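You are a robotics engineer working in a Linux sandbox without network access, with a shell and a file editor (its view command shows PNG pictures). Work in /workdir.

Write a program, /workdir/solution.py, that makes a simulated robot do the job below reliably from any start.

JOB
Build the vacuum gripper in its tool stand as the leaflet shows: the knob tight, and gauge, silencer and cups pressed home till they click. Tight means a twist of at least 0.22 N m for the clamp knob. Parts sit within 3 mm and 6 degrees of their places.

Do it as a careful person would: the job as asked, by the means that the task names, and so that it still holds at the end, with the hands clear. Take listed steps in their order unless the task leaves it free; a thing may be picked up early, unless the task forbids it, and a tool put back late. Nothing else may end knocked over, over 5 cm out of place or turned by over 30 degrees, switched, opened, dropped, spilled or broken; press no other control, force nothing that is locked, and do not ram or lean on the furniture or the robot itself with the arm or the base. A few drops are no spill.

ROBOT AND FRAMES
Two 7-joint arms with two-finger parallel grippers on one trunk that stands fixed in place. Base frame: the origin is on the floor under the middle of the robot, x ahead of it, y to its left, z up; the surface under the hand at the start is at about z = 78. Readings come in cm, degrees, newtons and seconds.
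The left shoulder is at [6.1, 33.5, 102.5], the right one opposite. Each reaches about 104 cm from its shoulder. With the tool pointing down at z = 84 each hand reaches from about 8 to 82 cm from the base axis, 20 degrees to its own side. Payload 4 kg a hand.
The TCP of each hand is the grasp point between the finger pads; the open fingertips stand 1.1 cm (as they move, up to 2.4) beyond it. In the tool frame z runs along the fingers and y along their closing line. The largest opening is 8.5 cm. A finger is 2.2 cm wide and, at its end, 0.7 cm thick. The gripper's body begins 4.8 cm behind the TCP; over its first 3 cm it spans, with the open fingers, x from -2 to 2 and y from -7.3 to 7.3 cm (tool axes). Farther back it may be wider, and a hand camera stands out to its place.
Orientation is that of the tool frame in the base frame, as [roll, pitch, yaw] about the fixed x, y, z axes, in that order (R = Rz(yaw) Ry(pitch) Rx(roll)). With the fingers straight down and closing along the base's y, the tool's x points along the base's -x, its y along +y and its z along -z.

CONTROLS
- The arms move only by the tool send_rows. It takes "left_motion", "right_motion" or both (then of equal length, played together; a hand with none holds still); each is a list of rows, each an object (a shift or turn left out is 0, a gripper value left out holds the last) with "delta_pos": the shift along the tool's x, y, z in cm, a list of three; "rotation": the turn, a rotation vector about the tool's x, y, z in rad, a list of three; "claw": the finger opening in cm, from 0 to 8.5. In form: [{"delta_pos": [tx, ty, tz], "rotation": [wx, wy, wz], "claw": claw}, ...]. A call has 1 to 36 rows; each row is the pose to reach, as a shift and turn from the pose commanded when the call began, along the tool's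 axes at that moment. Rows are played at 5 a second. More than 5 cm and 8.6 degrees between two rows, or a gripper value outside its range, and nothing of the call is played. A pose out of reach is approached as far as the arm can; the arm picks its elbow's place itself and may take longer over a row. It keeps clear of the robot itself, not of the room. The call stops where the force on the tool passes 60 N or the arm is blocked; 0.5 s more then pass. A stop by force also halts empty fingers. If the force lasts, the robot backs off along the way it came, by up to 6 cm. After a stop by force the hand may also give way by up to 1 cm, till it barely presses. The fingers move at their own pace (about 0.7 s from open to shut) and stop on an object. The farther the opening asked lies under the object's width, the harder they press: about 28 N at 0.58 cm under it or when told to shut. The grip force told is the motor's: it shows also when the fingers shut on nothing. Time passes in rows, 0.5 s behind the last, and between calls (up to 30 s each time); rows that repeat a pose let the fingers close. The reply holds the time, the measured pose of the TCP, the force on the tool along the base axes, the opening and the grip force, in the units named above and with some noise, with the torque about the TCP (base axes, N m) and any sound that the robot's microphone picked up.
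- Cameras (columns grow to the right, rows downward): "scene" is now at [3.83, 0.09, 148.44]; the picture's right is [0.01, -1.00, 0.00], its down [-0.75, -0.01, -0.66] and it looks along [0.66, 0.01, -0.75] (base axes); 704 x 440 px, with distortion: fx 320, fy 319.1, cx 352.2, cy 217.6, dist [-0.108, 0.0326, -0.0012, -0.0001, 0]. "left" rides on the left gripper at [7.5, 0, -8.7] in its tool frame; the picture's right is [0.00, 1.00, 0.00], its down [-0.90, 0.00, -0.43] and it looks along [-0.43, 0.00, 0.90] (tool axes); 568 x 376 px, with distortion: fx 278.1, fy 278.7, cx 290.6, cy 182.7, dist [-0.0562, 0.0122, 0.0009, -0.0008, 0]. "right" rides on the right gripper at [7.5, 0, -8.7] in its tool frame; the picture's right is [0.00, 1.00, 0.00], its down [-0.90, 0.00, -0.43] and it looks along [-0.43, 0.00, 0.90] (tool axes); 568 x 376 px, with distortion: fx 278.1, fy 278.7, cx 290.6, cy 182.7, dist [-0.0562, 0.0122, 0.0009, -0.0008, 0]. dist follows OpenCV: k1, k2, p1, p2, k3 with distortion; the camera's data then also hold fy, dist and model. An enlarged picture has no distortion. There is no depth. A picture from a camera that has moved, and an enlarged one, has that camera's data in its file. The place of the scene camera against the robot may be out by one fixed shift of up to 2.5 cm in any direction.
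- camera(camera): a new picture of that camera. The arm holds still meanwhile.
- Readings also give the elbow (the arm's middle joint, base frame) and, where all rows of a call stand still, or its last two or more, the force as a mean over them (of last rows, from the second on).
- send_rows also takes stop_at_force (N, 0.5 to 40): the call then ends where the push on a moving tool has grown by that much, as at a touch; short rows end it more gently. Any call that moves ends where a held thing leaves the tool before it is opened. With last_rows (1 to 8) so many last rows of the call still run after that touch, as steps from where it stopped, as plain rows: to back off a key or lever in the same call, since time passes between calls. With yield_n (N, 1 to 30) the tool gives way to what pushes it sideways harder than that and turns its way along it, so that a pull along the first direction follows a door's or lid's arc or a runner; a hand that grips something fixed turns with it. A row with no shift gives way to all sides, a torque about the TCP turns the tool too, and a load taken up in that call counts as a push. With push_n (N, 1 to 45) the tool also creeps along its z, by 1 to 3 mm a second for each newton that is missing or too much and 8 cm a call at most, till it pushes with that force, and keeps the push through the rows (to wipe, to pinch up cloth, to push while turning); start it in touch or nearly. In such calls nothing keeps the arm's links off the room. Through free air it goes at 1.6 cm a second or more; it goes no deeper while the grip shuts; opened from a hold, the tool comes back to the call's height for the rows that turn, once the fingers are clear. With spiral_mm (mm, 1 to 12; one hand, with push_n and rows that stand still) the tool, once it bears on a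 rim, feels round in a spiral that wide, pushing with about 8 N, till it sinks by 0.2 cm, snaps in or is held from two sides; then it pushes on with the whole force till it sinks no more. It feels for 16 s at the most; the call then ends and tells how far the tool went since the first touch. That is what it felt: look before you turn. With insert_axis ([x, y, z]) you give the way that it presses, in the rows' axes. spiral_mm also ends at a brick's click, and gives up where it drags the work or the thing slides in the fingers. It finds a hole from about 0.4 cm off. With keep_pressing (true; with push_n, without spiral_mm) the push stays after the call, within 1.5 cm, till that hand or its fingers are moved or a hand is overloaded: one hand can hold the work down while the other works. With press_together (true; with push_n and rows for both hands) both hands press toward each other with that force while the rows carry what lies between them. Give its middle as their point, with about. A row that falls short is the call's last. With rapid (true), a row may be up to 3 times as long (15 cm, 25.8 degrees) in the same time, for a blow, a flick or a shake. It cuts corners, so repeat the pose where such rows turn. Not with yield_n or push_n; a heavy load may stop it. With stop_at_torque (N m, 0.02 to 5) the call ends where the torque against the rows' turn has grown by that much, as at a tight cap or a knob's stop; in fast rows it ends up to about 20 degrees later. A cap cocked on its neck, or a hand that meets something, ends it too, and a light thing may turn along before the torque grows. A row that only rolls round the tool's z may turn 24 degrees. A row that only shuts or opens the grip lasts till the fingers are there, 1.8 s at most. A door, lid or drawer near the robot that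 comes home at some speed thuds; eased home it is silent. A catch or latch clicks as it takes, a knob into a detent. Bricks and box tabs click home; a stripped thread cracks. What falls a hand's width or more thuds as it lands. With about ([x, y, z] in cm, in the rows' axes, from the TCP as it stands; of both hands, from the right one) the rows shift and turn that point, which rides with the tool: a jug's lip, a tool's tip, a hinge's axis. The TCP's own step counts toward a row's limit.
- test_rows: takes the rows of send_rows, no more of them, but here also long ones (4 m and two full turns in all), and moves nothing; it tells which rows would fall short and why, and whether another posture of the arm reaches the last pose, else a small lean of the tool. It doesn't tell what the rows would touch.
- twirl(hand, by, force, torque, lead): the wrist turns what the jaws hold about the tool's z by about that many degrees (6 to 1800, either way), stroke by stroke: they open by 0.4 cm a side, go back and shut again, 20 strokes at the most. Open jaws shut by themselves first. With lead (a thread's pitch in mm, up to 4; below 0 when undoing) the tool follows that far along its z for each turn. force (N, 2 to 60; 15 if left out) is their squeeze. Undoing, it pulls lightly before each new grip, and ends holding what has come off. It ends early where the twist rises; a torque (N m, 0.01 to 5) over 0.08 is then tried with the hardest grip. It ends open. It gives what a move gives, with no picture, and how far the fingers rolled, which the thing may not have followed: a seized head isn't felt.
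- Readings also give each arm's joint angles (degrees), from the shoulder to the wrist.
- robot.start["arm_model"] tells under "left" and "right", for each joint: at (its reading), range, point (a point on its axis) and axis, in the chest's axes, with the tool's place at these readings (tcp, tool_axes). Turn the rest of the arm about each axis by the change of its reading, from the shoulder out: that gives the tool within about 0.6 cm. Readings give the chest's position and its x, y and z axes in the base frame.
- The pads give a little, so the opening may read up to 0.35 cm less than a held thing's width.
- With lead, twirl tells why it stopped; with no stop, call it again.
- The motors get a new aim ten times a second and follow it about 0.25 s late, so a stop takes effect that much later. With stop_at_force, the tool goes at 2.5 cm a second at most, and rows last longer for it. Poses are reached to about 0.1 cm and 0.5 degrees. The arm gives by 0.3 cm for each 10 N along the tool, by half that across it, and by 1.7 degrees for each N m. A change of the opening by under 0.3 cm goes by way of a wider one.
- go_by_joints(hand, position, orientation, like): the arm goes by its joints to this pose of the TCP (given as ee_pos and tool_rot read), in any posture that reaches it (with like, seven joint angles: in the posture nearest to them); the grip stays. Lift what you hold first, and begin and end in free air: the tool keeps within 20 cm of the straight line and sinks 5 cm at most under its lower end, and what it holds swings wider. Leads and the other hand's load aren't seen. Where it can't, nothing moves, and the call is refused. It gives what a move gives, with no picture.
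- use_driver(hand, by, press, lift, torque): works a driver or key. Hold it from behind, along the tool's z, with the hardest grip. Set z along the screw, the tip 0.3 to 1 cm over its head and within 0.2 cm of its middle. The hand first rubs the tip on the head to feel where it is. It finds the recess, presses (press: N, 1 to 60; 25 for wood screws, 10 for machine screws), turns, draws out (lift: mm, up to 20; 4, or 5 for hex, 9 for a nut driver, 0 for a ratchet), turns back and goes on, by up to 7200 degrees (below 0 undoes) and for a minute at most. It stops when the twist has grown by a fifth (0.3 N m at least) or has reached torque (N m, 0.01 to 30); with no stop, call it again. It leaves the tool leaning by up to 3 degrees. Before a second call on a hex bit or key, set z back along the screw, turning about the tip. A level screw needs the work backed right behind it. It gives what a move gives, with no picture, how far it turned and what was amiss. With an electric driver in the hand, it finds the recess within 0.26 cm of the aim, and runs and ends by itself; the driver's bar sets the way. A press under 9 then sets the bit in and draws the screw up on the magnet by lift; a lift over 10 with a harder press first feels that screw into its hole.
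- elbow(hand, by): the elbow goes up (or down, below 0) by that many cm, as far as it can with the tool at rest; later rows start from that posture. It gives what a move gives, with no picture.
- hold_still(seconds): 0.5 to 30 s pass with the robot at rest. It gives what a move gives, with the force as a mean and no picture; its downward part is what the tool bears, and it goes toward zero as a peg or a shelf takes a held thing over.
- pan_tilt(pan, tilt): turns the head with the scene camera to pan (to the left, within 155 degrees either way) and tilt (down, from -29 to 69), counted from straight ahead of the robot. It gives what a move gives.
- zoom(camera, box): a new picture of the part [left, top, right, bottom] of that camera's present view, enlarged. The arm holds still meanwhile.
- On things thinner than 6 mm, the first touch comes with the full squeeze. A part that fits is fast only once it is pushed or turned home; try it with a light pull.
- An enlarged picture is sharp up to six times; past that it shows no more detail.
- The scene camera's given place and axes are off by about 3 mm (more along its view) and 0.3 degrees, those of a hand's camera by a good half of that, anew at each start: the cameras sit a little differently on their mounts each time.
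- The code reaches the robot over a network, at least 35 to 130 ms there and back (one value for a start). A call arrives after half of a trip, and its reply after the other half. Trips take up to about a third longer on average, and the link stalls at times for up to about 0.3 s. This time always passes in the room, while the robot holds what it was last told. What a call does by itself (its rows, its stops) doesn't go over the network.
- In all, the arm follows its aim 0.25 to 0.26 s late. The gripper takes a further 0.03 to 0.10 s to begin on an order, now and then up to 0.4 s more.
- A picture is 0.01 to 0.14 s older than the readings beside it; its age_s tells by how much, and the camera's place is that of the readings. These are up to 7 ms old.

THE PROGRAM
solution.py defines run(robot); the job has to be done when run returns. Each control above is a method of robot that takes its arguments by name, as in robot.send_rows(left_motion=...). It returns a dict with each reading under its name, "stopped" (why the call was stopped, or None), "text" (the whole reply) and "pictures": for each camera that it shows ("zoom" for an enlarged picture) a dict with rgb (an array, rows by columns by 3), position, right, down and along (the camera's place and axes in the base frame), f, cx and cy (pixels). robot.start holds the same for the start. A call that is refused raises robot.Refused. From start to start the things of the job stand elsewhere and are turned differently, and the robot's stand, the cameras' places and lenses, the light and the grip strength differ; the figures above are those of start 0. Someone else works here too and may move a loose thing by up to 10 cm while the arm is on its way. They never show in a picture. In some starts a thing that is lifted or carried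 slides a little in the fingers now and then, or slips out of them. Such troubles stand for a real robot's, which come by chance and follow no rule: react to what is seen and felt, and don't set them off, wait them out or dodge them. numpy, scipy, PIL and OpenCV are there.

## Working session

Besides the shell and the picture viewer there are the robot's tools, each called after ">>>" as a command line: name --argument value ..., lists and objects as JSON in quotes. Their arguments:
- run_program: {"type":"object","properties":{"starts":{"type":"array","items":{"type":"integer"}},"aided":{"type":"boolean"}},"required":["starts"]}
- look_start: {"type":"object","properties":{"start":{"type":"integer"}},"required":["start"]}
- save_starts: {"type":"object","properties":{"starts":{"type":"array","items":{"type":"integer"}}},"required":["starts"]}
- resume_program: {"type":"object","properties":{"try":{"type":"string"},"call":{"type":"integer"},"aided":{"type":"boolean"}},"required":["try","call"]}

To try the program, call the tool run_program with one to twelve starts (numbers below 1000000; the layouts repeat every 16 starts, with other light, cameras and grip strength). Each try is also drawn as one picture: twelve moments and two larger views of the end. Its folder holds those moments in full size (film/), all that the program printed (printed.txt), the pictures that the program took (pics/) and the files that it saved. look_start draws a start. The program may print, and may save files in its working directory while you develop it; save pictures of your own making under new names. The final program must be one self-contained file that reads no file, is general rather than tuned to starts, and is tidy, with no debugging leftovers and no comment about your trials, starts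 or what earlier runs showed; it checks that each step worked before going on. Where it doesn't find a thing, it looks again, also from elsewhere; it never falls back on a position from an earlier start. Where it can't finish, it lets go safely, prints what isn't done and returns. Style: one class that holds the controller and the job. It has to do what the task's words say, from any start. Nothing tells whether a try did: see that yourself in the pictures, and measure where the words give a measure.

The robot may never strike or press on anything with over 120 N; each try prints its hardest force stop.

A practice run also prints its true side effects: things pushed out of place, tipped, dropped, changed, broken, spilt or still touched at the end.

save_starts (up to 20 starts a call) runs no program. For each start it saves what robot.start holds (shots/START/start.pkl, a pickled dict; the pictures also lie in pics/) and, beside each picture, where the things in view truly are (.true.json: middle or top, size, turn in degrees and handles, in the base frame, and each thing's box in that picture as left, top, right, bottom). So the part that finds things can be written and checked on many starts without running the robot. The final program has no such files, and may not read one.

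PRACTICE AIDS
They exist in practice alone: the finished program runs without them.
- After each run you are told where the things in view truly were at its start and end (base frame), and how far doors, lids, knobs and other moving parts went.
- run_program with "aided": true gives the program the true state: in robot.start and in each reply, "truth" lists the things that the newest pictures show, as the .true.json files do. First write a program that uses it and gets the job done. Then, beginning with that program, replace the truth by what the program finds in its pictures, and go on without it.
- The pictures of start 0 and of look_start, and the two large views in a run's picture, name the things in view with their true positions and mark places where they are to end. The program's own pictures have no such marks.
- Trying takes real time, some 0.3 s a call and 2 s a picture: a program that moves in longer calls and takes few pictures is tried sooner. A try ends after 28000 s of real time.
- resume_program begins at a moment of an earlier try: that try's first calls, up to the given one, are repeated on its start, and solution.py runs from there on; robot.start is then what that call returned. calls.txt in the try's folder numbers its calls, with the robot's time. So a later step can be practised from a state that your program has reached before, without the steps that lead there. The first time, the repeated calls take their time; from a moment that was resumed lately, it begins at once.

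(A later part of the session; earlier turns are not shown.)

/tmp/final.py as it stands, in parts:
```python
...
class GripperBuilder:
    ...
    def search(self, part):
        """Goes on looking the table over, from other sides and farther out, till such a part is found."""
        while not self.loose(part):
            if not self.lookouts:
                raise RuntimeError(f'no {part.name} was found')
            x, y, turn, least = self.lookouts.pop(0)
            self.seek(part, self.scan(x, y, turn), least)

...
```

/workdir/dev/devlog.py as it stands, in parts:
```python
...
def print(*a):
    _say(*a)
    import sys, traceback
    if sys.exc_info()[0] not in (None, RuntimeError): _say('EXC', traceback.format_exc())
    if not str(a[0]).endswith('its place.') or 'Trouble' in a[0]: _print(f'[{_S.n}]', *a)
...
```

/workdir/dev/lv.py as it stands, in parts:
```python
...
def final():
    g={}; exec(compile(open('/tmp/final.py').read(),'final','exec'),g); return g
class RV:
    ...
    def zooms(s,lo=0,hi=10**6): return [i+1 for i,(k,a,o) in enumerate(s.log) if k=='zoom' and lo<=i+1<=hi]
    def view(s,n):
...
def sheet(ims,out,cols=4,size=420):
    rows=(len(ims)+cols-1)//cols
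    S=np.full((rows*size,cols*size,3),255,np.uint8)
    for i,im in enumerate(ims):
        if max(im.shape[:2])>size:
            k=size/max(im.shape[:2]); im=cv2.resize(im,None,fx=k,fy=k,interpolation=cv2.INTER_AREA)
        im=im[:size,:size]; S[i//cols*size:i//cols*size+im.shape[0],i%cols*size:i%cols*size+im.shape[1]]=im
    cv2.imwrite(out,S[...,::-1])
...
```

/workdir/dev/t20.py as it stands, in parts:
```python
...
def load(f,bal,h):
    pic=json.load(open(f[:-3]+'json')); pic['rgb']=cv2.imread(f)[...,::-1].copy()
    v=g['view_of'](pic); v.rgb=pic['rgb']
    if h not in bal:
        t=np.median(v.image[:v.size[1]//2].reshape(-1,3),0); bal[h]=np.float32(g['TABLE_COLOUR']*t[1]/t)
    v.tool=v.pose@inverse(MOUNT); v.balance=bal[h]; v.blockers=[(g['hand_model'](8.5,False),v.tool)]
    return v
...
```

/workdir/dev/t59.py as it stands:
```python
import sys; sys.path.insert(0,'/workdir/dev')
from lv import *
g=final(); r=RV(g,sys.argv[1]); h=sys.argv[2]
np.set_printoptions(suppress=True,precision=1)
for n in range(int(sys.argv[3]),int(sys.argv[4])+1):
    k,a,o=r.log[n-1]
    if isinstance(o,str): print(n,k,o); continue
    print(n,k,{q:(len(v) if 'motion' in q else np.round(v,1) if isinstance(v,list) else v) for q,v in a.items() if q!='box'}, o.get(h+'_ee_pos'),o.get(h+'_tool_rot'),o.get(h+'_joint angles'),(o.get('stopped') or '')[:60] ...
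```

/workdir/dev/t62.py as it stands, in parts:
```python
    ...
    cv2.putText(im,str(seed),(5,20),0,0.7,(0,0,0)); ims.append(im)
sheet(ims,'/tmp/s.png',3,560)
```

```bash
cd /workdir/dev; python3 t59.py 034_start251 left 196 246 2>&1 | cut -c1-200; ls; cat lv.py
```

```text
196 zoom {'camera': 'left'} None None None  
197 send_rows {'left_motion': 3} [35.15, -6.16, 88.54] [179.9, 0.2, -119.8] [38.9, 35.8, -23.0, 91.0, 16.0, 56.6, 52.9]  
198 zoom {'camera': 'left'} None None None  
199 test_rows {'left_motion': 7} None None None  every row is in reach
200 send_rows {'left_motion': 7} [30.85, -3.74, 87.51] [-179.8, -0.2, -120.2] [39.5, 31.7, -23.7, 101.3, 15.9, 50.1, 49.8]  
201 send_rows {'left_motion': 13, 'stop_at_force': 5} [30.75, -3.83, 80.54] [-179.8, -0.2, -120.2] [42.7, 38.4, -19.5, 105.3, 19.0, 39.3, 47.2]  
202 send_rows {'left_motion': 1} [30.76, -3.82, 80.54] [-179.8, -0.2, -120.2] [42.7, 38.4, -19.5, 105.3, 19.0, 39.3, 47.1]  
203 send_rows {'left_motion': 5, 'stop_at_force': 12} [30.84, -3.84, 82.12] [179.9, 0.1, -120.2] [42.2, 37.0, -20.3, 104.0, 18.2, 42.3, 47.8]  
204 test_rows {'left_motion': 23} None None None  every row is in reach
205 send_rows {'left_motion': 23} [28.09, 1.15, 110.98] [-179.9, 11.9, 179.8] [31.0, 8.2, -37.8, 89.0, 16.2, 80.3, 109.7]  
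206 zoom {'camera': 'left'} None None None  
207 send_rows {'left_motion': 4} [27.85, -8.77, 110.91] [-180.0, 11.9, 179.8] [44.9, 22.3, -38.5, 73.1, 25.4, 87.3, 98.3]  
208 zoom {'camera': 'left'} None None None  
209 send_rows {'left_motion': 3} [32.82, -3.79, 110.93] [-179.9, 11.9, 179.8] [34.2, 18.4, -38.2, 78.0, 22.6, 83.5, 107.9]  
210 zoom {'camera': 'left'} None None None  
211 test_rows {'left_motion': 21} None None None  every row is in reach
212 send_rows {'left_motion': 21} [35.21, 3.35, 87.64] [-179.8, 0.1, -120.4] [29.9, 28.4, -21.7, 106.5, 14.0, 47.5, 61.6]  
213 zoom {'camera': 'left'} None None None  
214 send_rows {'left_motion': 3} [39.4, 1.05, 88.6] [-179.8, 0.1, -120.4] [29.4, 32.4, -21.4, 96.8, 14.3, 53.4, 64.0]  
215 zoom {'camera': 'left'} None None None  
216 test_rows {'left_motion': 8} None None None  every row is in reach
217 send_rows {'left_motion': 8} [30.8, -3.93, 87.68] [179.9, -0.2, -120.3] [40.8, 31.6, -22.1, 100.7, 14.5, 50.5, 51.1]  
218 send_rows {'left_motion': 13, 'stop_at_force': 5} [30.76, -3.92, 80.68] [179.9, -0.2, -120.3] [42.9, 38.4, -19.2, 104.7, 18.3, 39.9, 47.9]  
219 send_rows {'left_motion': 1} [30.77, -3.92, 80.7] [179.9, -0.1, -120.3] [42.9, 38.4, -19.2, 104.7, 18.3, 40.0, 47.9]  
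220 send_rows {'left_motion': 5, 'stop_at_force': 12} [30.73, -3.98, 82.14] [179.9, -0.3, -120.3] [42.3, 36.9, -20.1, 104.1, 17.5, 42.0, 48.5]  
221 test_rows {'left_motion': 13} None None None  every row is in reach
222 send_rows {'left_motion': 13} [41.84, 0.35, 89.77] [-179.9, -0.1, -135.3] [26.3, 34.7, -25.0, 91.0, 16.4, 57.9, 79.1] stopped in row 9 (left hand): the held thing left the tool;  
223 test_rows {'left_motion': 19} None None None  every row is in reach
224 send_rows {'left_motion': 19} [27.94, 5.34, 110.94] [-179.7, 11.9, -179.8] [22.2, 2.0, -39.1, 94.6, 11.8, 78.2, 116.7]  
225 zoom {'camera': 'left'} None None None  
226 send_rows {'left_motion': 4} [27.95, -4.59, 110.91] [179.9, 11.7, -179.8] [36.9, 17.4, -42.5, 80.1, 23.3, 84.9, 100.2]  
227 zoom {'camera': 'left'} None None None  
228 send_rows {'left_motion': 3} [32.99, 0.35, 110.98] [179.8, 11.9, 179.6] [25.8, 13.8, -41.3, 83.7, 20.2, 81.4, 112.1]  
229 zoom {'camera': 'left'} None None None  
230 test_rows {'left_motion': 21} None None None  every row is in reach
231 send_rows {'left_motion': 21} [34.49, 2.93, 87.72] [-179.6, 0.3, -118.6] [28.2, 28.8, -26.0, 106.8, 17.1, 47.9, 55.6]  
232 zoom {'camera': 'left'} None None None  
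233 send_rows {'left_motion': 3} [38.81, 0.63, 88.53] [-179.6, 0.3, -118.5] [28.6, 32.7, -24.3, 97.1, 16.6, 53.4, 59.1]  
234 zoom {'camera': 'left'} None None None  
235 test_rows {'left_motion': 8} None None None  every row is in reach
236 send_rows {'left_motion': 8} [30.27, -4.49, 87.64] [179.9, -0.1, -118.6] [40.0, 32.3, -24.9, 100.4, 16.7, 51.1, 46.4]  
237 send_rows {'left_motion': 13, 'stop_at_force': 5} [30.29, -4.51, 80.58] [179.9, -0.1, -118.6] [42.4, 39.1, -21.6, 104.3, 20.8, 40.5, 43.0]  
238 send_rows {'left_motion': 1} [30.3, -4.51, 80.6] [-180.0, -0.1, -118.5] [42.4, 39.1, -21.6, 104.3, 20.8, 40.5, 43.0]  
239 send_rows {'left_motion': 5, 'stop_at_force': 12} [30.4, -4.57, 82.09] [-180.0, -0.2, -118.6] [41.6, 37.6, -22.5, 103.5, 19.9, 42.7, 43.9]  
240 elbow {'hand': 'left', 'by': 25} [30.41, -4.53, 82.05] [179.9, -0.2, -118.5] [48.1, 36.1, -12.6, 103.8, 11.0, 41.2, 51.9]  
241 test_rows {'left_motion': 13} None None None  every row is in reach
242 send_rows {'left_motion': 13} [52.54, 4.39, 89.86] [179.9, 0.0, -150.1] [19.4, 41.5, -22.1, 77.0, 16.1, 64.6, 106.7]  
243 zoom {'camera': 'left'} None None None  
244 send_rows {'left_motion': 3, 'stop_at_force': 8} [52.55, 4.5, 88.65] [179.9, -0.1, -149.6] [19.3, 42.2, -21.9, 78.1, 16.3, 62.9, 106.1]  
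245 send_rows {'left_motion': 15, 'stop_at_force': 8} [52.4, 4.58, 85.75] [179.9, 0.2, -149.5] [20.3, 43.7, -20.1, 80.7, 16.4, 58.4, 105.7] stopped in row 13 (left hand): the force on the tool changed
246 send_rows {'left_motion': 4, 'push_n': 9, 'insert_axis': array([-0., -0.,  1.])} [52.45, 4.52, 85.18] [-179.9, 0.4, -149.4] [20.4, 44.2, -19.9, 81.1, 16.7, 57.4, 105.3]  
base0.py
cache
devlog.py
e1.py
e10.py
e11.py
e12.py
e13.py
e14.py
e15.py
e16.py
e17.py
e18.py
e2.py
e3.py
e4.py
e5.py
e6.py
e7.py
e8.py
e9.py
ed.py
ex.py
lean_knob.py
lv.py
lying.pkl
mk.sh
mkst.py
old
p0_head.py
p1_shapes.py
p2_parts.py
p2b_table.py
p3_fit.py
p4_stereo.py
p4b_find.py
p5_arm.py
p6_class.py
rep.sh
seg.sh
stop_after_survey.py
stop_at_trouble.py
t1.py
t10.py
t11.py
t12.py
t13.py
t14.py
t15.py
t16.py
t17.py
t18.py
t19.py
t2.py
t20.py
t21.py
t22.py
t23.py
t24.py
t25.py
t26.py
t27.py
t28.py
t29.py
t3.py
t30.py
t31.py
t32.py
t33.py
t34.py
t35.py
t36.py
t37.py
t38.py
t39.py
t4.py
t40.py
t41.py
t42.py
t43.py
t44.py
t45.py
t46.py
t47.py
t48.py
t49.py
t5.py
t50.py
t51.py
t52.py
t53.py
t54.py
t55.py
t56.py
t57.py
t58.py
t59.py
t6.py
t60.py
t61.py
t62.py
t63.py
t7.py
t8.py
t9.py
util.py
"""load views of a run: V = run_views(g, run)"""
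import pickle, re, sys, numpy as np, cv2
sys.path.insert(0,'/workdir/dev')
from util import *
from scipy.spatial.transform import Rotation
def final():
    g={}; exec(compile(open('/tmp/final.py').read(),'final','exec'),g); return g
class RV:
    def __init__(s,g,run):
        s.g=g; s.run='/workdir/runs/'+run
        s.start,s.log=pickle.load(open(s.run+'/log.pkl','rb'))
        s.txt=open(s.run+'/dev.txt').read().splitlines()
        line=[l for l in s.txt if ' calib True' in l][0]
        arr=[np.array([float(x) for x in a.split(',')]) for a in re.findall(r'array\(\[([^\]]*)\]\)',line)]
        s.mount={}
        for i,h in enumerate(('left','right')):
            m=g['MOUNT']@g['pose'](turn=arr[2*i+1]); m[:3,3]=arr[2*i]; s.mount[h]=m
        s.floor=float(line.split('floor')[1]); s.bal={}
        s.files=dict(zip(s.zooms(),sorted(glob.glob(s.run+'/pics/*_zoom.png'),key=lambda f:int(os.path.basename(f).split('_')[0]))))
        for h in ('left','right'):
            n=next(i+1 for i,(k,a,o) in enumerate(s.log) if k=='zoom' and a['camera']==h and a['box'][3]-a['box'][1]>300 and abs(a['box'][1])<1e-6 and abs(a['box'][0]-56.8)<.01); s.view(n)
    def state(s,n):
        for k,a,o in s.log[:n][::-1]:
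            if isinstance(o,dict) and 'left_ee_pos' in o: return o
        return s.start
    def zooms(s,lo=0,hi=10**6): return [i+1 for i,(k,a,o) in enumerate(s.log) if k=='zoom' and lo<=i+1<=hi]
    def view(s,n):
        g=s.g; k,a,o=s.log[n-1]; h=a['camera']; st=s.state(n)
        pic=dict(o['pictures']['zoom']); pic['rgb']=cv2.imread(s.files[n])[...,::-1].copy()
        v=g['view_of'](pic); v.rgb=pic['rgb']; v.hand=h
        if h not in s.bal:
            t=np.median(v.image[:v.size[1]//2].reshape(-1,3),0); s.bal[h]=np.float32(g['TABLE_COLOUR']*t[1]/t)
        tool=np.eye(4); tool[:3,3]=st[h+'_ee_pos']; tool[:3,:3]=v.pose[:3,:3]@g['MOUNT'][:3,:3].T
        v.tool,v.pose,v.balance=tool,tool@s.mount[h],s.bal[h]
        v.width=st[h+'_width']; v.blockers=[(g['hand_model'](round(float(v.width),1),False),tool)]
        return v
def sheet(ims,out,cols=4,size=420):
    rows=(len(ims)+cols-1)//cols
    S=np.full((rows*size,cols*size,3),255,np.uint8)
    for i,im in enumerate(ims):
        if max(im.shape[:2])>size:
            k=size/max(im.shape[:2]); im=cv2.resize(im,None,fx=k,fy=k,interpolation=cv2.INTER_AREA)
        im=im[:size,:size]; S[i//cols*size:i//cols*size+im.shape[0],i%cols*size:i%cols*size+im.shape[1]]=im
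    cv2.imwrite(out,S[...,::-1])
class Done(Exception): pass
class Replay:
    class Refused(Exception): pass
    def __init__(s,run,upto=10**9):
        s.run='/workdir/runs/'+run; s.start,s.log=pickle.load(open(s.run+'/log.pkl','rb')); s.n=0; s.upto=upto
        zs=[i+1 for i,(k,a,o) in enumerate(s.log) if k=='zoom']
        s.files=dict(zip(zs,sorted(glob.glob(s.run+'/pics/*_zoom.png'),key=lambda f:int(os.path.basename(f).split('_')[0]))))
    def __getattr__(s,k):
        def f(**a):
            if s.n>=min(s.upto,len(s.log)): raise Done('end')
            kk,aa,o=s.log[s.n]; s.n+=1
            if kk!=k: raise Done(f'diverged at {s.n}: {k} vs {kk}')
            if isinstance(o,str): raise s.Refused(o)
            if k=='zoom':
                o=dict(o); p=dict(o['pictures']['zoom']); p['rgb']=cv2.imread(s.files[s.n])[...,::-1].copy(); o['pictures']={'zoom':p}
            return o
        return f
def station(g,b,vs,x,y):
    for v in vs: v.free=g['free_pixels'](v)
    pts=g['relief'](vs[0],vs[1:],b.floor)
    b.overviews[round(x/10),round(y/10)]=vs[0]
    s=Bag(at=np.array([x,y]),views=vs,points=pts[pts[:,2]>b.floor+0.7])
    stale=g['in_core'](s,b.clutter)&(b.clutter[:,2]<b.floor+7); b.clutter=np.vstack([b.clutter[~stale],np.c_[s.points,g['unit'](s.points-vs[0].pose[:3,3])]]); b.trays=s.trays=g['trays_among'](b.clutter[:,:3],b.floor)
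    return s
def surveyed(g,run,least=0.95):
    """builder with the survey of a logged run digested"""
    r=RV(g,run); b=g['GripperBuilder'](Replay(run)); b.floor=r.floor; b.rv=r
    for h in b.hands: h.mount=r.mount[h.name]; h.balance=r.bal[h.name]
    line=[l for l in r.txt if ' calib True' in l][0]
    n=int(line[1:].split()[0]); m=re.search(r'True \[([^\]]*)\] y(\S+)',line)
    st=g['thing_of'](g['STAND'],g['pose']([float(x) for x in m[1].split()],(0,0,float(m[2]))),np.inf); st.seat=True
    b.things=[st]; b.built={'stand':st}
    zs=r.zooms()[:18] if int(run[:3])<20 else r.zooms(n+1)[:18]
    for i,(x,y) in enumerate(g['STATIONS']):
        b.digest(station(g,b,[r.view(n) for n in zs[3*i:3*i+3]][::-1],x,y),g['LEAFLET'],least)
    return b
```

```bash
cd /workdir/dev; cat > t64.py <<'E'
import sys,pickle,numpy as np
run,h,lo,hi=sys.argv[1],sys.argv[2],int(sys.argv[3]),int(sys.argv[4])
start,log=pickle.load(open(f'/workdir/runs/{run}/log.pkl','rb'))
for n in range(lo,hi+1):
    k,a,o=log[n-1]
    if isinstance(o,dict) and h+'_ee_pos' in o:
        print(n,k,{x:(len(y) if isinstance(y,list) and 'motion' in x else y) for x,y in a.items() if x!='insert_axis'},o[h+'_ee_pos'],'F',o[h+'_contact_force'],'M',o[h+'_moment'],'w',o[h+'_width'],o[h+'_gripper_force'],o.get('heard',''),(o['stopped'] or '')[:60])
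E
python3 t64.py 034_start251 left 200 204; python3 t64.py 034_start251 left 217 223;  python3 t64.py 034_start251 left 237 243; echo; python3 t64.py 034_start249 right 464 503
```

```text
200 send_rows {'left_motion': 7} [30.85, -3.74, 87.51] F [-0.1, -0.1, 0.6] M [0.04, -0.03, 0.01] w 3.17 0.0  
201 send_rows {'left_motion': 13, 'stop_at_force': 5} [30.75, -3.83, 80.54] F [0.2, -0.8, -0.4] M [0.01, -0.03, 0.01] w 3.17 0.0  
202 send_rows {'left_motion': 1} [30.76, -3.82, 80.54] F [0.9, 0.3, -0.6] M [-0.07, 0.0, -0.04] w 2.2 37.3  
203 send_rows {'left_motion': 5, 'stop_at_force': 12} [30.84, -3.84, 82.12] F [-0.3, -0.7, 0.3] M [0.02, -0.02, -0.01] w 0.85 1.1  
217 send_rows {'left_motion': 8} [30.8, -3.93, 87.68] F [0.3, -0.3, 0.5] M [0.0, -0.02, 0.01] w 3.09 0.1  
218 send_rows {'left_motion': 13, 'stop_at_force': 5} [30.76, -3.92, 80.68] F [0.0, -0.7, -0.1] M [0.0, 0.03, -0.02] w 3.09 0.0  
219 send_rows {'left_motion': 1} [30.77, -3.92, 80.7] F [-0.5, 0.0, 0.7] M [0.09, -0.09, 0.0] w 2.22 36.8  
220 send_rows {'left_motion': 5, 'stop_at_force': 12} [30.73, -3.98, 82.14] F [1.0, -0.4, -1.1] M [-0.03, 0.03, 0.02] w 2.22 36.9  
222 send_rows {'left_motion': 13} [41.84, 0.35, 89.77] F [0.7, 0.9, 0.6] M [-0.08, 0.13, 0.06] w 0.02 29.6  stopped in row 9 (left hand): the held thing left the tool; 
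237 send_rows {'left_motion': 13, 'stop_at_force': 5} [30.29, -4.51, 80.58] F [0.3, -0.3, 0.3] M [-0.01, 0.0, 0.02] w 3.13 0.1  
238 send_rows {'left_motion': 1} [30.3, -4.51, 80.6] F [-0.3, 0.8, 1.6] M [0.13, -0.09, 0.05] w 2.2 37.1  
239 send_rows {'left_motion': 5, 'stop_at_force': 12} [30.4, -4.57, 82.09] F [0.5, 0.4, -1.8] M [-0.03, 0.05, 0.0] w 2.2 36.7  
240 elbow {'hand': 'left', 'by': 25} [30.41, -4.53, 82.05] F [0.4, -0.2, -1.2] M [-0.06, 0.03, -0.04] w 2.2 37.1  
242 send_rows {'left_motion': 13} [52.54, 4.39, 89.86] F [-0.6, 0.3, -1.9] M [0.0, 0.05, -0.01] w 2.2 37.3  

465 send_rows {'right_motion': 8} [71.69, -21.07, 87.84] F [0.4, 0.2, -0.6] M [0.0, 0.0, -0.03] w 4.19 0.1  
466 send_rows {'right_motion': 13, 'stop_at_force': 5} [72.53, -17.65, 81.69] F [-0.5, -0.3, 0.6] M [0.0, 0.03, 0.0] w 4.19 0.0  
467 send_rows {'right_motion': 1} [72.54, -17.64, 81.78] F [0.0, 0.0, 0.8] M [0.0, 0.0, 0.0] w 3.14 41.8  
468 send_rows {'right_motion': 5, 'stop_at_force': 12} [72.55, -17.56, 83.23] F [0.1, 0.2, -0.2] M [-0.02, 0.0, 0.0] w 3.14 42.0  
470 send_rows {'right_motion': 16} [74.79, 14.37, 91.77] F [0.7, -0.2, 0.3] M [0.02, 0.03, -0.01] w 3.14 42.0  
473 send_rows {'right_motion': 7} [74.62, 14.38, 91.87] F [0.7, 0.4, 0.9] M [0.03, 0.01, -0.01] w 3.14 41.7  
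475 send_rows {'right_motion': 3, 'stop_at_force': 8} [74.6, 14.32, 90.69] F [0.9, 0.5, 0.4] M [0.03, 0.0, -0.01] w 3.14 41.5  
476 send_rows {'right_motion': 8, 'stop_at_force': 8} [74.72, 14.35, 90.1] F [0.0, -0.3, 2.3] M [-0.04, 0.01, -0.03] w 3.14 41.8  stopped in row 7 (right hand): the force on the tool changed
477 send_rows {'right_motion': 4, 'push_n': 9} [74.87, 14.4, 89.95] F [1.9, 0.0, 7.1] M [0.0, -0.14, -0.01] w 3.14 41.9  
478 send_rows {'right_motion': 5, 'stop_at_force': 8} [74.89, 14.34, 88.99] F [2.3, 0.0, 7.4] M [-0.07, -0.09, -0.03] w 3.14 41.5  
479 send_rows {'right_motion': 4, 'push_n': 9} [74.9, 14.34, 88.97] F [2.1, 0.4, 8.0] M [-0.02, -0.07, -0.02] w 3.14 41.1  
480 send_rows {'right_motion': 2, 'stop_at_force': 8} [74.92, 14.35, 88.96] F [3.0, 0.6, 9.3] M [-0.04, -0.11, 0.0] w 3.14 41.6  
481 send_rows {'right_motion': 5, 'stop_at_force': 12} [74.61, 14.23, 89.34] F [1.2, 0.3, -0.3] M [0.0, -0.06, -0.04] w 3.14 42.4  
483 send_rows {'right_motion': 6} [74.66, 14.33, 91.68] F [-0.6, -0.1, -0.3] M [0.03, -0.01, -0.01] w 3.14 41.7  
485 send_rows {'right_motion': 3, 'stop_at_force': 8} [74.49, 14.53, 90.67] F [-0.8, 0.2, 0.5] M [0.02, 0.0, -0.02] w 3.14 41.7  
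486 send_rows {'right_motion': 8, 'stop_at_force': 8} [74.64, 14.56, 90.07] F [-1.5, -0.8, 1.8] M [-0.02, 0.0, 0.0] w 3.14 41.5  stopped in row 8 (right hand): the force on the tool changed
487 send_rows {'right_motion': 4, 'push_n': 9} [74.88, 14.75, 89.81] F [1.3, 0.4, 6.0] M [0.02, -0.04, -0.01] w 3.14 41.8  
488 send_rows {'right_motion': 5, 'stop_at_force': 8} [74.99, 14.89, 89.53] F [4.1, 1.9, 9.0] M [0.06, -0.16, 0.01] w 3.14 41.8  
489 send_rows {'right_motion': 4, 'push_n': 9} [74.94, 14.9, 89.41] F [4.2, 1.7, 8.2] M [0.09, -0.17, 0.02] w 3.14 41.6  
490 send_rows {'right_motion': 3, 'stop_at_force': 8} [75.1, 14.88, 89.14] F [3.9, 1.1, 9.9] M [0.08, -0.24, 0.01] w 3.14 41.4  
491 send_rows {'right_motion': 5, 'stop_at_force': 12} [74.73, 14.69, 89.4] F [0.8, -0.4, 2.8] M [0.0, -0.02, 0.01] w 3.14 41.2  
493 send_rows {'right_motion': 6} [74.55, 14.45, 91.55] F [0.1, 0.1, 0.4] M [-0.04, -0.01, 0.02] w 3.14 41.6  
495 send_rows {'right_motion': 2, 'stop_at_force': 8} [74.57, 14.33, 90.63] F [-0.3, 0.3, -0.8] M [-0.01, -0.01, 0.0] w 3.14 41.7  
496 send_rows {'right_motion': 8, 'stop_at_force': 8} [74.66, 14.37, 90.1] F [-0.4, -1.3, 2.1] M [-0.05, 0.0, 0.04] w 3.14 41.7  stopped in row 7 (right hand): the force on the tool changed
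497 send_rows {'right_motion': 4, 'push_n': 9} [74.72, 14.42, 90.04] F [0.8, -0.6, 6.3] M [-0.04, -0.09, 0.02] w 3.14 41.9  
498 send_rows {'right_motion': 6, 'stop_at_force': 8} [74.69, 14.43, 88.86] F [2.3, 0.5, 7.6] M [-0.01, -0.05, -0.04] w 3.14 42.0  
499 send_rows {'right_motion': 4, 'push_n': 9} [74.74, 14.44, 88.82] F [2.5, 0.1, 7.0] M [-0.01, -0.11, 0.04] w 3.14 41.7  
500 send_rows {'right_motion': 2, 'stop_at_force': 8} [74.77, 14.4, 88.81] F [2.5, 0.3, 8.2] M [0.0, -0.06, -0.02] w 3.14 41.7  
502 send_rows {'right_motion': 25} [36.89, -0.66, 85.13] F [-0.2, -0.1, 0.1] M [-0.01, 0.03, 0.01] w 3.14 42.0  
503 send_rows {'right_motion': 19, 'stop_at_force': 4} [36.97, -0.66, 81.45] F [0.2, 0.4, 0.7] M [-0.01, 0.05, 0.02] w 3.14 40.5  stopped in row 11 (right hand): the force on the tool change
```

```bash
cd /workdir/dev; cat > t65.py <<'E'
from lv import *
import sys
g=final(); r=RV(g,sys.argv[1]); zs=r.zooms(int(sys.argv[2]),int(sys.argv[3])); print(zs)
ims=[]
for n in zs:
    im=np.ascontiguousarray(r.view(n).rgb.copy()); cv2.putText(im,str(n),(5,25),0,0.8,(255,0,0),2); ims.append(im)
sheet(ims[:9],'/tmp/s.png',3,560)
E
python3 t65.py 034_start249 460 496
```

```text
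[461, 463, 471, 474, 484, 494]
```

View /tmp/s.png

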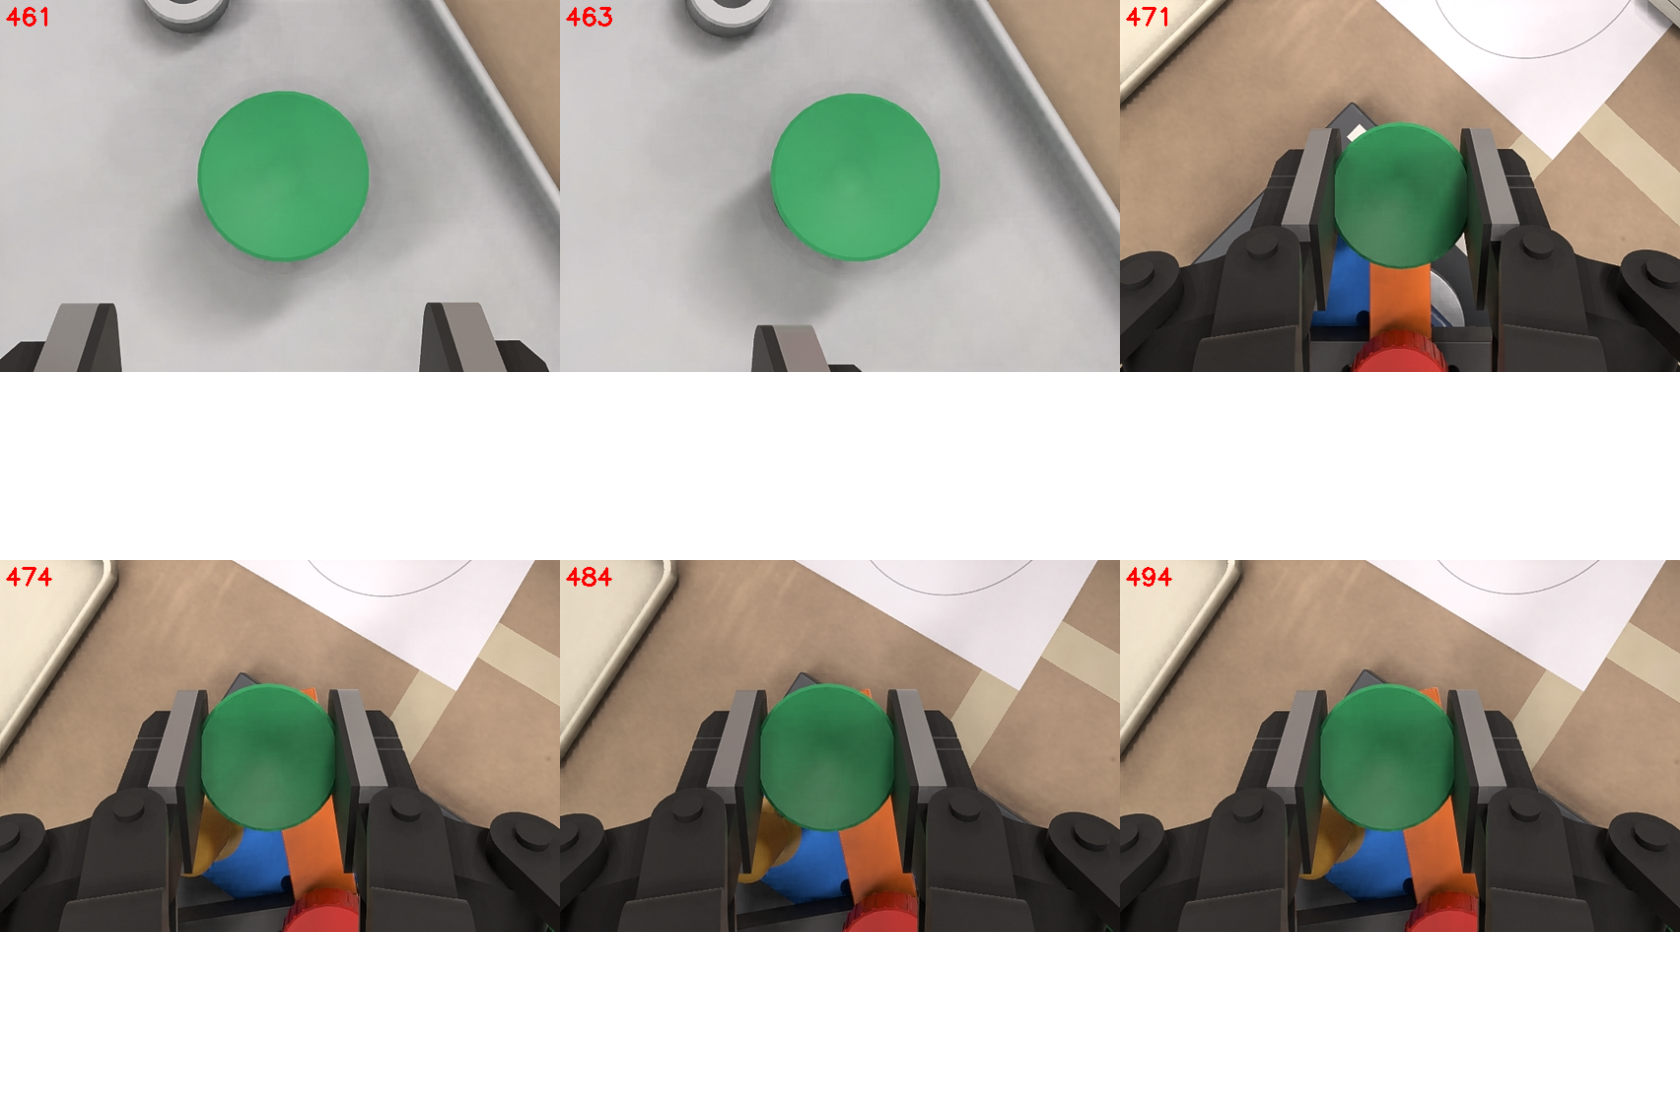

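```bash
cd /workdir/dev; cat devlog.py; grep -n "rock" p*.py; cat > t66.py <<'E'
import glob,re,numpy as np
for d in sorted(glob.glob('/workdir/runs/0[23]*')):
    if int(d.split('/')[-1][:3])<26: continue
    try: L=open(d+'/dev.txt').read().splitlines()
    except: continue
    plan=None; rock=0
    for l in L:
        m=re.search(r'plan (\w+) (\w+) .*take .*lean\[([^\]]*)\] ->',l)
        if m:
            if not(plan and plan[0]==m[1] and held): rock=0
            plan=(m[1],m[2],np.hypot(*[float(x) for x in m[3].split()]),l)
        g=re.search(r'grip \[([^\]]*)\] \[([^\]]*)\] \[([^\]]*)\]',l)
        if 'locate' in l: held=False; rock=0
        if g and plan and plan[0]=='cup':
            held=True; rock+=float(g[2].split()[0]); gl=g[0]
        i=re.search(r'insert (\w+) err \[([^\]]*)\].*calls (\d+)',l)
        if i and plan and plan[0]=='cup' and (abs(rock)>2.5 or i[1]=='False' or int(i[3])>3):
            print(d[-12:],l[:11],'lean %.0f'%plan[2],'rock %.1f'%rock,i[1],i[2],'calls',i[3],gl[5:])
E
python3 t66.py | cut -c1-190
```

```text
# ================= DEV ONLY =================
import pickle, time
np.set_printoptions(suppress=True, precision=2, linewidth=200)
_LOG = []; _S = Bag(n=0, b=None, lines=[], t0=time.time())
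def _say(*a):
    _S.lines.append(f"[{_S.n} {_S.b.state['clock']:.0f}s] " + ' '.join(str(x) for x in a))
def _fmt(p): return f"{p[:3,3].round(2)} y{heading(p):.1f} t{tilt_of(p):.1f}"
def _tf(p): t = hand_terms(p); return f"{t[:3].round(1)} y{t[3]:.0f} lean{t[4:6].round(0)}"
class _Spy:
    def __init__(s, r): s.r = r; s.start = r.start; s.Refused = r.Refused
    def __getattr__(s, k):
        def f(**a):
            _S.n += 1
            try: out = getattr(s.r, k)(**a)
            except s.r.Refused as e:
                _LOG.append((k, a, str(e))); raise
            o = dict(out); o['pictures'] = {c: {q: v for q, v in p.items() if q != 'rgb'} for c, p in out.get('pictures', {}).items()}
            _LOG.append((k, a, o))
            if k == 'test_rows' and 'fall short' in out['text']: _say('SHORT', out['text'][:300])
            if out.get('heard'): _say('heard', out['heard'])
            if k in ('twirl', 'elbow') or 'push_n' in a or (out.get('stopped') and 'as much as was asked' not in out['stopped']):
                _say(k, {q: v for q, v in a.items() if 'motion' not in q and q != 'insert_axis'}, '->', (out.get('stopped') or '')[:90], {q: v for q, v in out.items() if q in ('fingers rolled', 'strokes', a.get('hand', '') + '_ee_pos') or 'since' in q})
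            return out
        return f
def _wrap(name, after=None, before=None):
    old = getattr(GripperBuilder, name)
    def new(self, *a, **k):
        pre = before(self, *a, **k) if before else None
        t = time.process_time(); out = old(self, *a, **k); _S.dt = time.process_time() - t
        if after: after(self, out, pre, *a, **k)
        return out
    setattr(GripperBuilder, name, new)
_wrap('calibrate', lambda s, o, p, st: _say('calib', o, _fmt(st.pose), [(h.mount[:3, 3].round(2), turn_of(inverse(MOUNT) @ h.mount).round(2)) for h in s.hands], 'floor', round(s.floor, 3)))
def _things(s): return '; '.join(f"{t.part.kind} {carry(t.pose, t.model.middle)[:2].round(0)} t{tilt_of(t.pose):.0f} {t.score:.2f}" for t in s.things if not t.seat and (t.score > 1 or any(t is u for u in [u for u in s.things if u.part is t.part and not u.seat][:len(t.part.seats)])))
_wrap('survey', lambda s, o, p: _say('survey', len(s.clutter), _things(s)))
_wrap('recover', lambda s, o, p, part: _say('recovered', _things(s)))
_wrap('plan', lambda s, o, p, *a: _say(f"plan {o.take.thing.part.kind} {o.hand.name} c{o.cost:.1f} hold{o.take.hold.at} take {_tf(o.take.tool)} -> {'seat' if o.goal.seat else 'TABLE'} {_tf(o.goal.pose @ inverse(o.take.grip))} ({_S.dt:.1f}s)"))
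_loc = locate
def locate(part, place, views, blockers):
    p, m = _loc(part, place, views, blockers)
    _say(f"  locate {part.kind} {_fmt(p)} moved {(p[:3,3]-place[:3,3]).round(2)} m{m:.2f} c{colour_share(part.model, p, views, part.model.coats, blockers):.2f}"); return p, m
_tum = tumbled
def tumbled(part, heap, views, blockers):
    t = time.process_time(); p, m = _tum(part, heap, views, blockers)
    _say(f"  RUMMAGE {part.kind} heap {heap[:3,3].round(1)} -> {_fmt(p)} match {m:.2f} ({time.process_time()-t:.0f}s)"); return p, m
_fit = fit
def fit(*a, **k):
    o = _fit(*a, **k); _S.fits = getattr(_S, 'fits', [])[-8:] + [o[1]]; return o
def _d(a, b): d = inverse(a) @ b; return f"{d[:3,3].round(2)} {turn_of(d).round(1)}"
_wrap('measure_grip', lambda s, o, p, h, v, l: _say('  grip', (carry(h.load.grip, h.load.hold.at) - carry(p, h.load.hold.at)).round(2), turn_of(h.load.grip @ inverse(p)).round(1), np.round(_S.fits, 2), 'w', s.reading(h, 'width'), s.reading(h, 'gripper_force')), lambda s, h, v, l: (setattr(_S, 'fits', []), h.load.grip)[1])
_wrap('measure_host', lambda s, o, p, seat, v: _say('  host', seat.host, _d(p, s.built[seat.host].pose), round(_S.fits[-1], 2)), lambda s, seat, v: s.built[seat.host].pose)
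_wrap('insert', lambda s, o, p, h, g: _say('  insert', o, 'err', ((s.tool(h) @ h.load.grip)[:3, 3] - g.pose[:3, 3]).round(2), 'F', s.reading(h, 'contact_force'), 'calls', _S.n - p), lambda s, h, g: _S.n)
def _claim(s, t):
    for seat in s.open_seats(t.part):
        if np.linalg.norm(s.seat_pose(seat)[:2, 3] - t.pose[:2, 3]) < 1: _say('  seat error', _fmt(inverse(s.seat_pose(seat)) @ t.pose))
_wrap('claim', None, _claim)
_wrap('straighten', lambda s, o, p, h, seat: _S.n > p[0] and _say('  STRAIGHTEN', seat.host if seat.part.kind in ('sleeve', 'cup') else 'own-' + seat.part.kind, round(p[1], 1), 'F', p[2], s.reading(h, 'contact_force'), 'went', (s.tool(h)[:3, 3] - p[3]).round(2)), lambda s, h, seat: (_S.n, (heading(inverse(s.built['stand'].pose) @ (s.built[seat.host].pose if seat.part.kind in ('sleeve', 'cup') else s.tool(h) @ h.load.grip)) + 22.5) % 45 - 22.5, s.reading(h, 'contact_force'), s.tool(h)[:3, 3]))
_wrap('unwind', None, lambda s, h: _say('UNWIND', h.name, s.reading(h, 'joint angles')))
_print = print
def print(*a):
    _say(*a)
    import sys, traceback
    if sys.exc_info()[0] not in (None, RuntimeError): _say('EXC', traceback.format_exc())
    if not str(a[0]).endswith('its place.') or 'Trouble' in a[0]: _print(f'[{_S.n}]', *a)
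def run(robot):
    _S.b = GripperBuilder(_Spy(robot))
    try: _S.b.run()
    finally:
        if type(robot).__name__ != 'Replay':
            pickle.dump((robot.start, _LOG), open('log.pkl', 'wb')); open('dev.txt', 'w').write('\n'.join(_S.lines) + '\n')
            _print('real', round(time.time() - _S.t0), 'cpu', round(time.process_time()), 'MB', __import__('resource').getrusage(0).ru_maxrss // 1024)
p2b_table.py:4:def hold(at, width, depth, spins=ANY_TURN, cost=0, final=True, aside=0, rock=0, roll=0):
p2b_table.py:7:    part can rock from pad to pad, and how far the hand is rolled from its top to its side. With a hold that
p2b_table.py:9:    return Bag(at=at, width=width, depth=depth, spins=spins, cost=cost, final=final, aside=aside, rock=rock, roll=roll)
p2b_table.py:23:CUP_HOLDS = [hold((0, 0, 2.4), 3.25, 1.3, rock=5), hold((0, 0, 2.4), 3.25, 0.5, cost=6, rock=5)]
p6_class.py:451:            slack = (along, 0.03 + 0.02 * rock, deep, 0.2 + rock, tip, 3)
p6_class.py:458:        model, rock, pivot = load.thing.model, load.hold.rock, pose(carry(load.grip, load.hold.at))
p6_class.py:459:        pitch, sides = 3 if model.radius > 4 else 0.02, (0, -1.5 * rock, 1.5 * rock) if rock else (0,)
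p6_class.py:464:            if max(match, slid[0][1], slid[1][1]) < 0.6 + 0.04 * rock:
026_start166 [439 1001s] lean 18 rock 2.1 False  2.87  0.97 -0.87 calls 6 [-0.03 -0.03  0.17] [ 2.1 -0.   0.2] [0.7  0.82 0.67 0.76 0.85 0.72 0.81]
026_start166 [449 1030s] lean 18 rock 4.0 False  0.21  0.3  -0.6  calls 6 [-0.19 -0.01  0.31] [1.9 0.  0.3] [0.67 0.86 0.81 0.85 0.85 0.83 0.87]
026_start166 [456 1039s] lean 18 rock 2.8 True -0.11 -0.15 -0.17 calls 3 [-0.03 -0.02 -0.01] [-1.2 -0.  -0.1] [0.85 0.84 0.77 0.83 0.91 0.8  0.78]
026_start176 [381 889s]  lean 0 rock 4.5 True 0.04 0.01 0.11 calls 2 [ 0.  0. -0.] [ 0.1 -0.  -0.3] [0.85 0.85 0.83 0.87 0.85 0.84 0.86]
028_start184 [546 1414s] lean 5 rock -8.8 True 0.02 0.09 0.02 calls 2 [0.   0.01 0.  ] [-1.9 -0.   0.1] [0.81 0.8  0.71 0.78 0.75 0.77 0.73]
029_start185 [529 1226s] lean 20 rock -2.6 True  0.12 -0.08  0.04 calls 2 [-0.01 -0.01 -0.  ] [ 2.  -0.   0.1] [0.83 0.83 0.7  0.82 0.84 0.72 0.8 ]
029_start189 [438 991s]  lean 5 rock -3.6 True  0.21 -0.2  -0.22 calls 2 [ 0.03 -0.03  0.01] [-3.6 -0.  -0.1] [0.79 0.84 0.87 0.83 0.8  0.82 0.77]
030_start201 [529 1243s] lean 0 rock -12.6 True 0.08 0.01 0.04 calls 2 [-0.  0.  0.] [-0.2  0.  -0.3] [0.87]
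030_start201 [574 1307s] lean 15 rock -9.3 True -0.01  0.11 -0.   calls 2 [ 0.    0.01 -0.  ] [-2.5 -0.  -0.3] [0.82 0.84 0.79 0.85 0.87 0.84 0.82]
031_start206 [392 967s]  lean 0 rock -9.8 True  0.08 -0.03  0.05 calls 2 [ 0.  0. -0.] [-0.5 -0.   0.4] [0.83 0.82 0.84 0.81 0.81 0.79 0.81]
031_start221 [433 1136s] lean 0 rock 7.1 True  0.07 -0.06 -0.02 calls 2 [ 0. -0. -0.] [ 0.5 -0.  -0.5] [0.84 0.85 0.87 0.85 0.88 0.85 0.87]
034_start249 [480 1076s] lean 30 rock -8.1 False  0.34  0.02 -0.25 calls 6 [0. 0. 0.] [-0.7  0.  -0.2] [0.88]
034_start249 [490 1089s] lean 30 rock -8.0 False  0.69  0.51 -0.06 calls 6 [ 0.  0. -0.] [ 0.1  0.  -0. ] [0.92]
034_start249 [500 1102s] lean 30 rock -8.5 False  0.24  0.05 -0.4  calls 6 [ 0. -0. -0.] [-0.5  0.  -0.1] [0.93]
034_start251 [445 1086s] lean 0 rock 7.1 True  0.05 -0.04 -0.01 calls 2 [-0.   -0.01 -0.01] [ 0.7 -0.  -0.4] [0.88]
034_start251 [488 1170s] lean 5 rock -9.2 True 0.03 0.02 0.05 calls 2 [0.   0.   0.01] [-1.1  0.  -0.1] [0.78 0.79 0.76 0.79 0.77 0.6  0.72 0.61 0.6 ]
```

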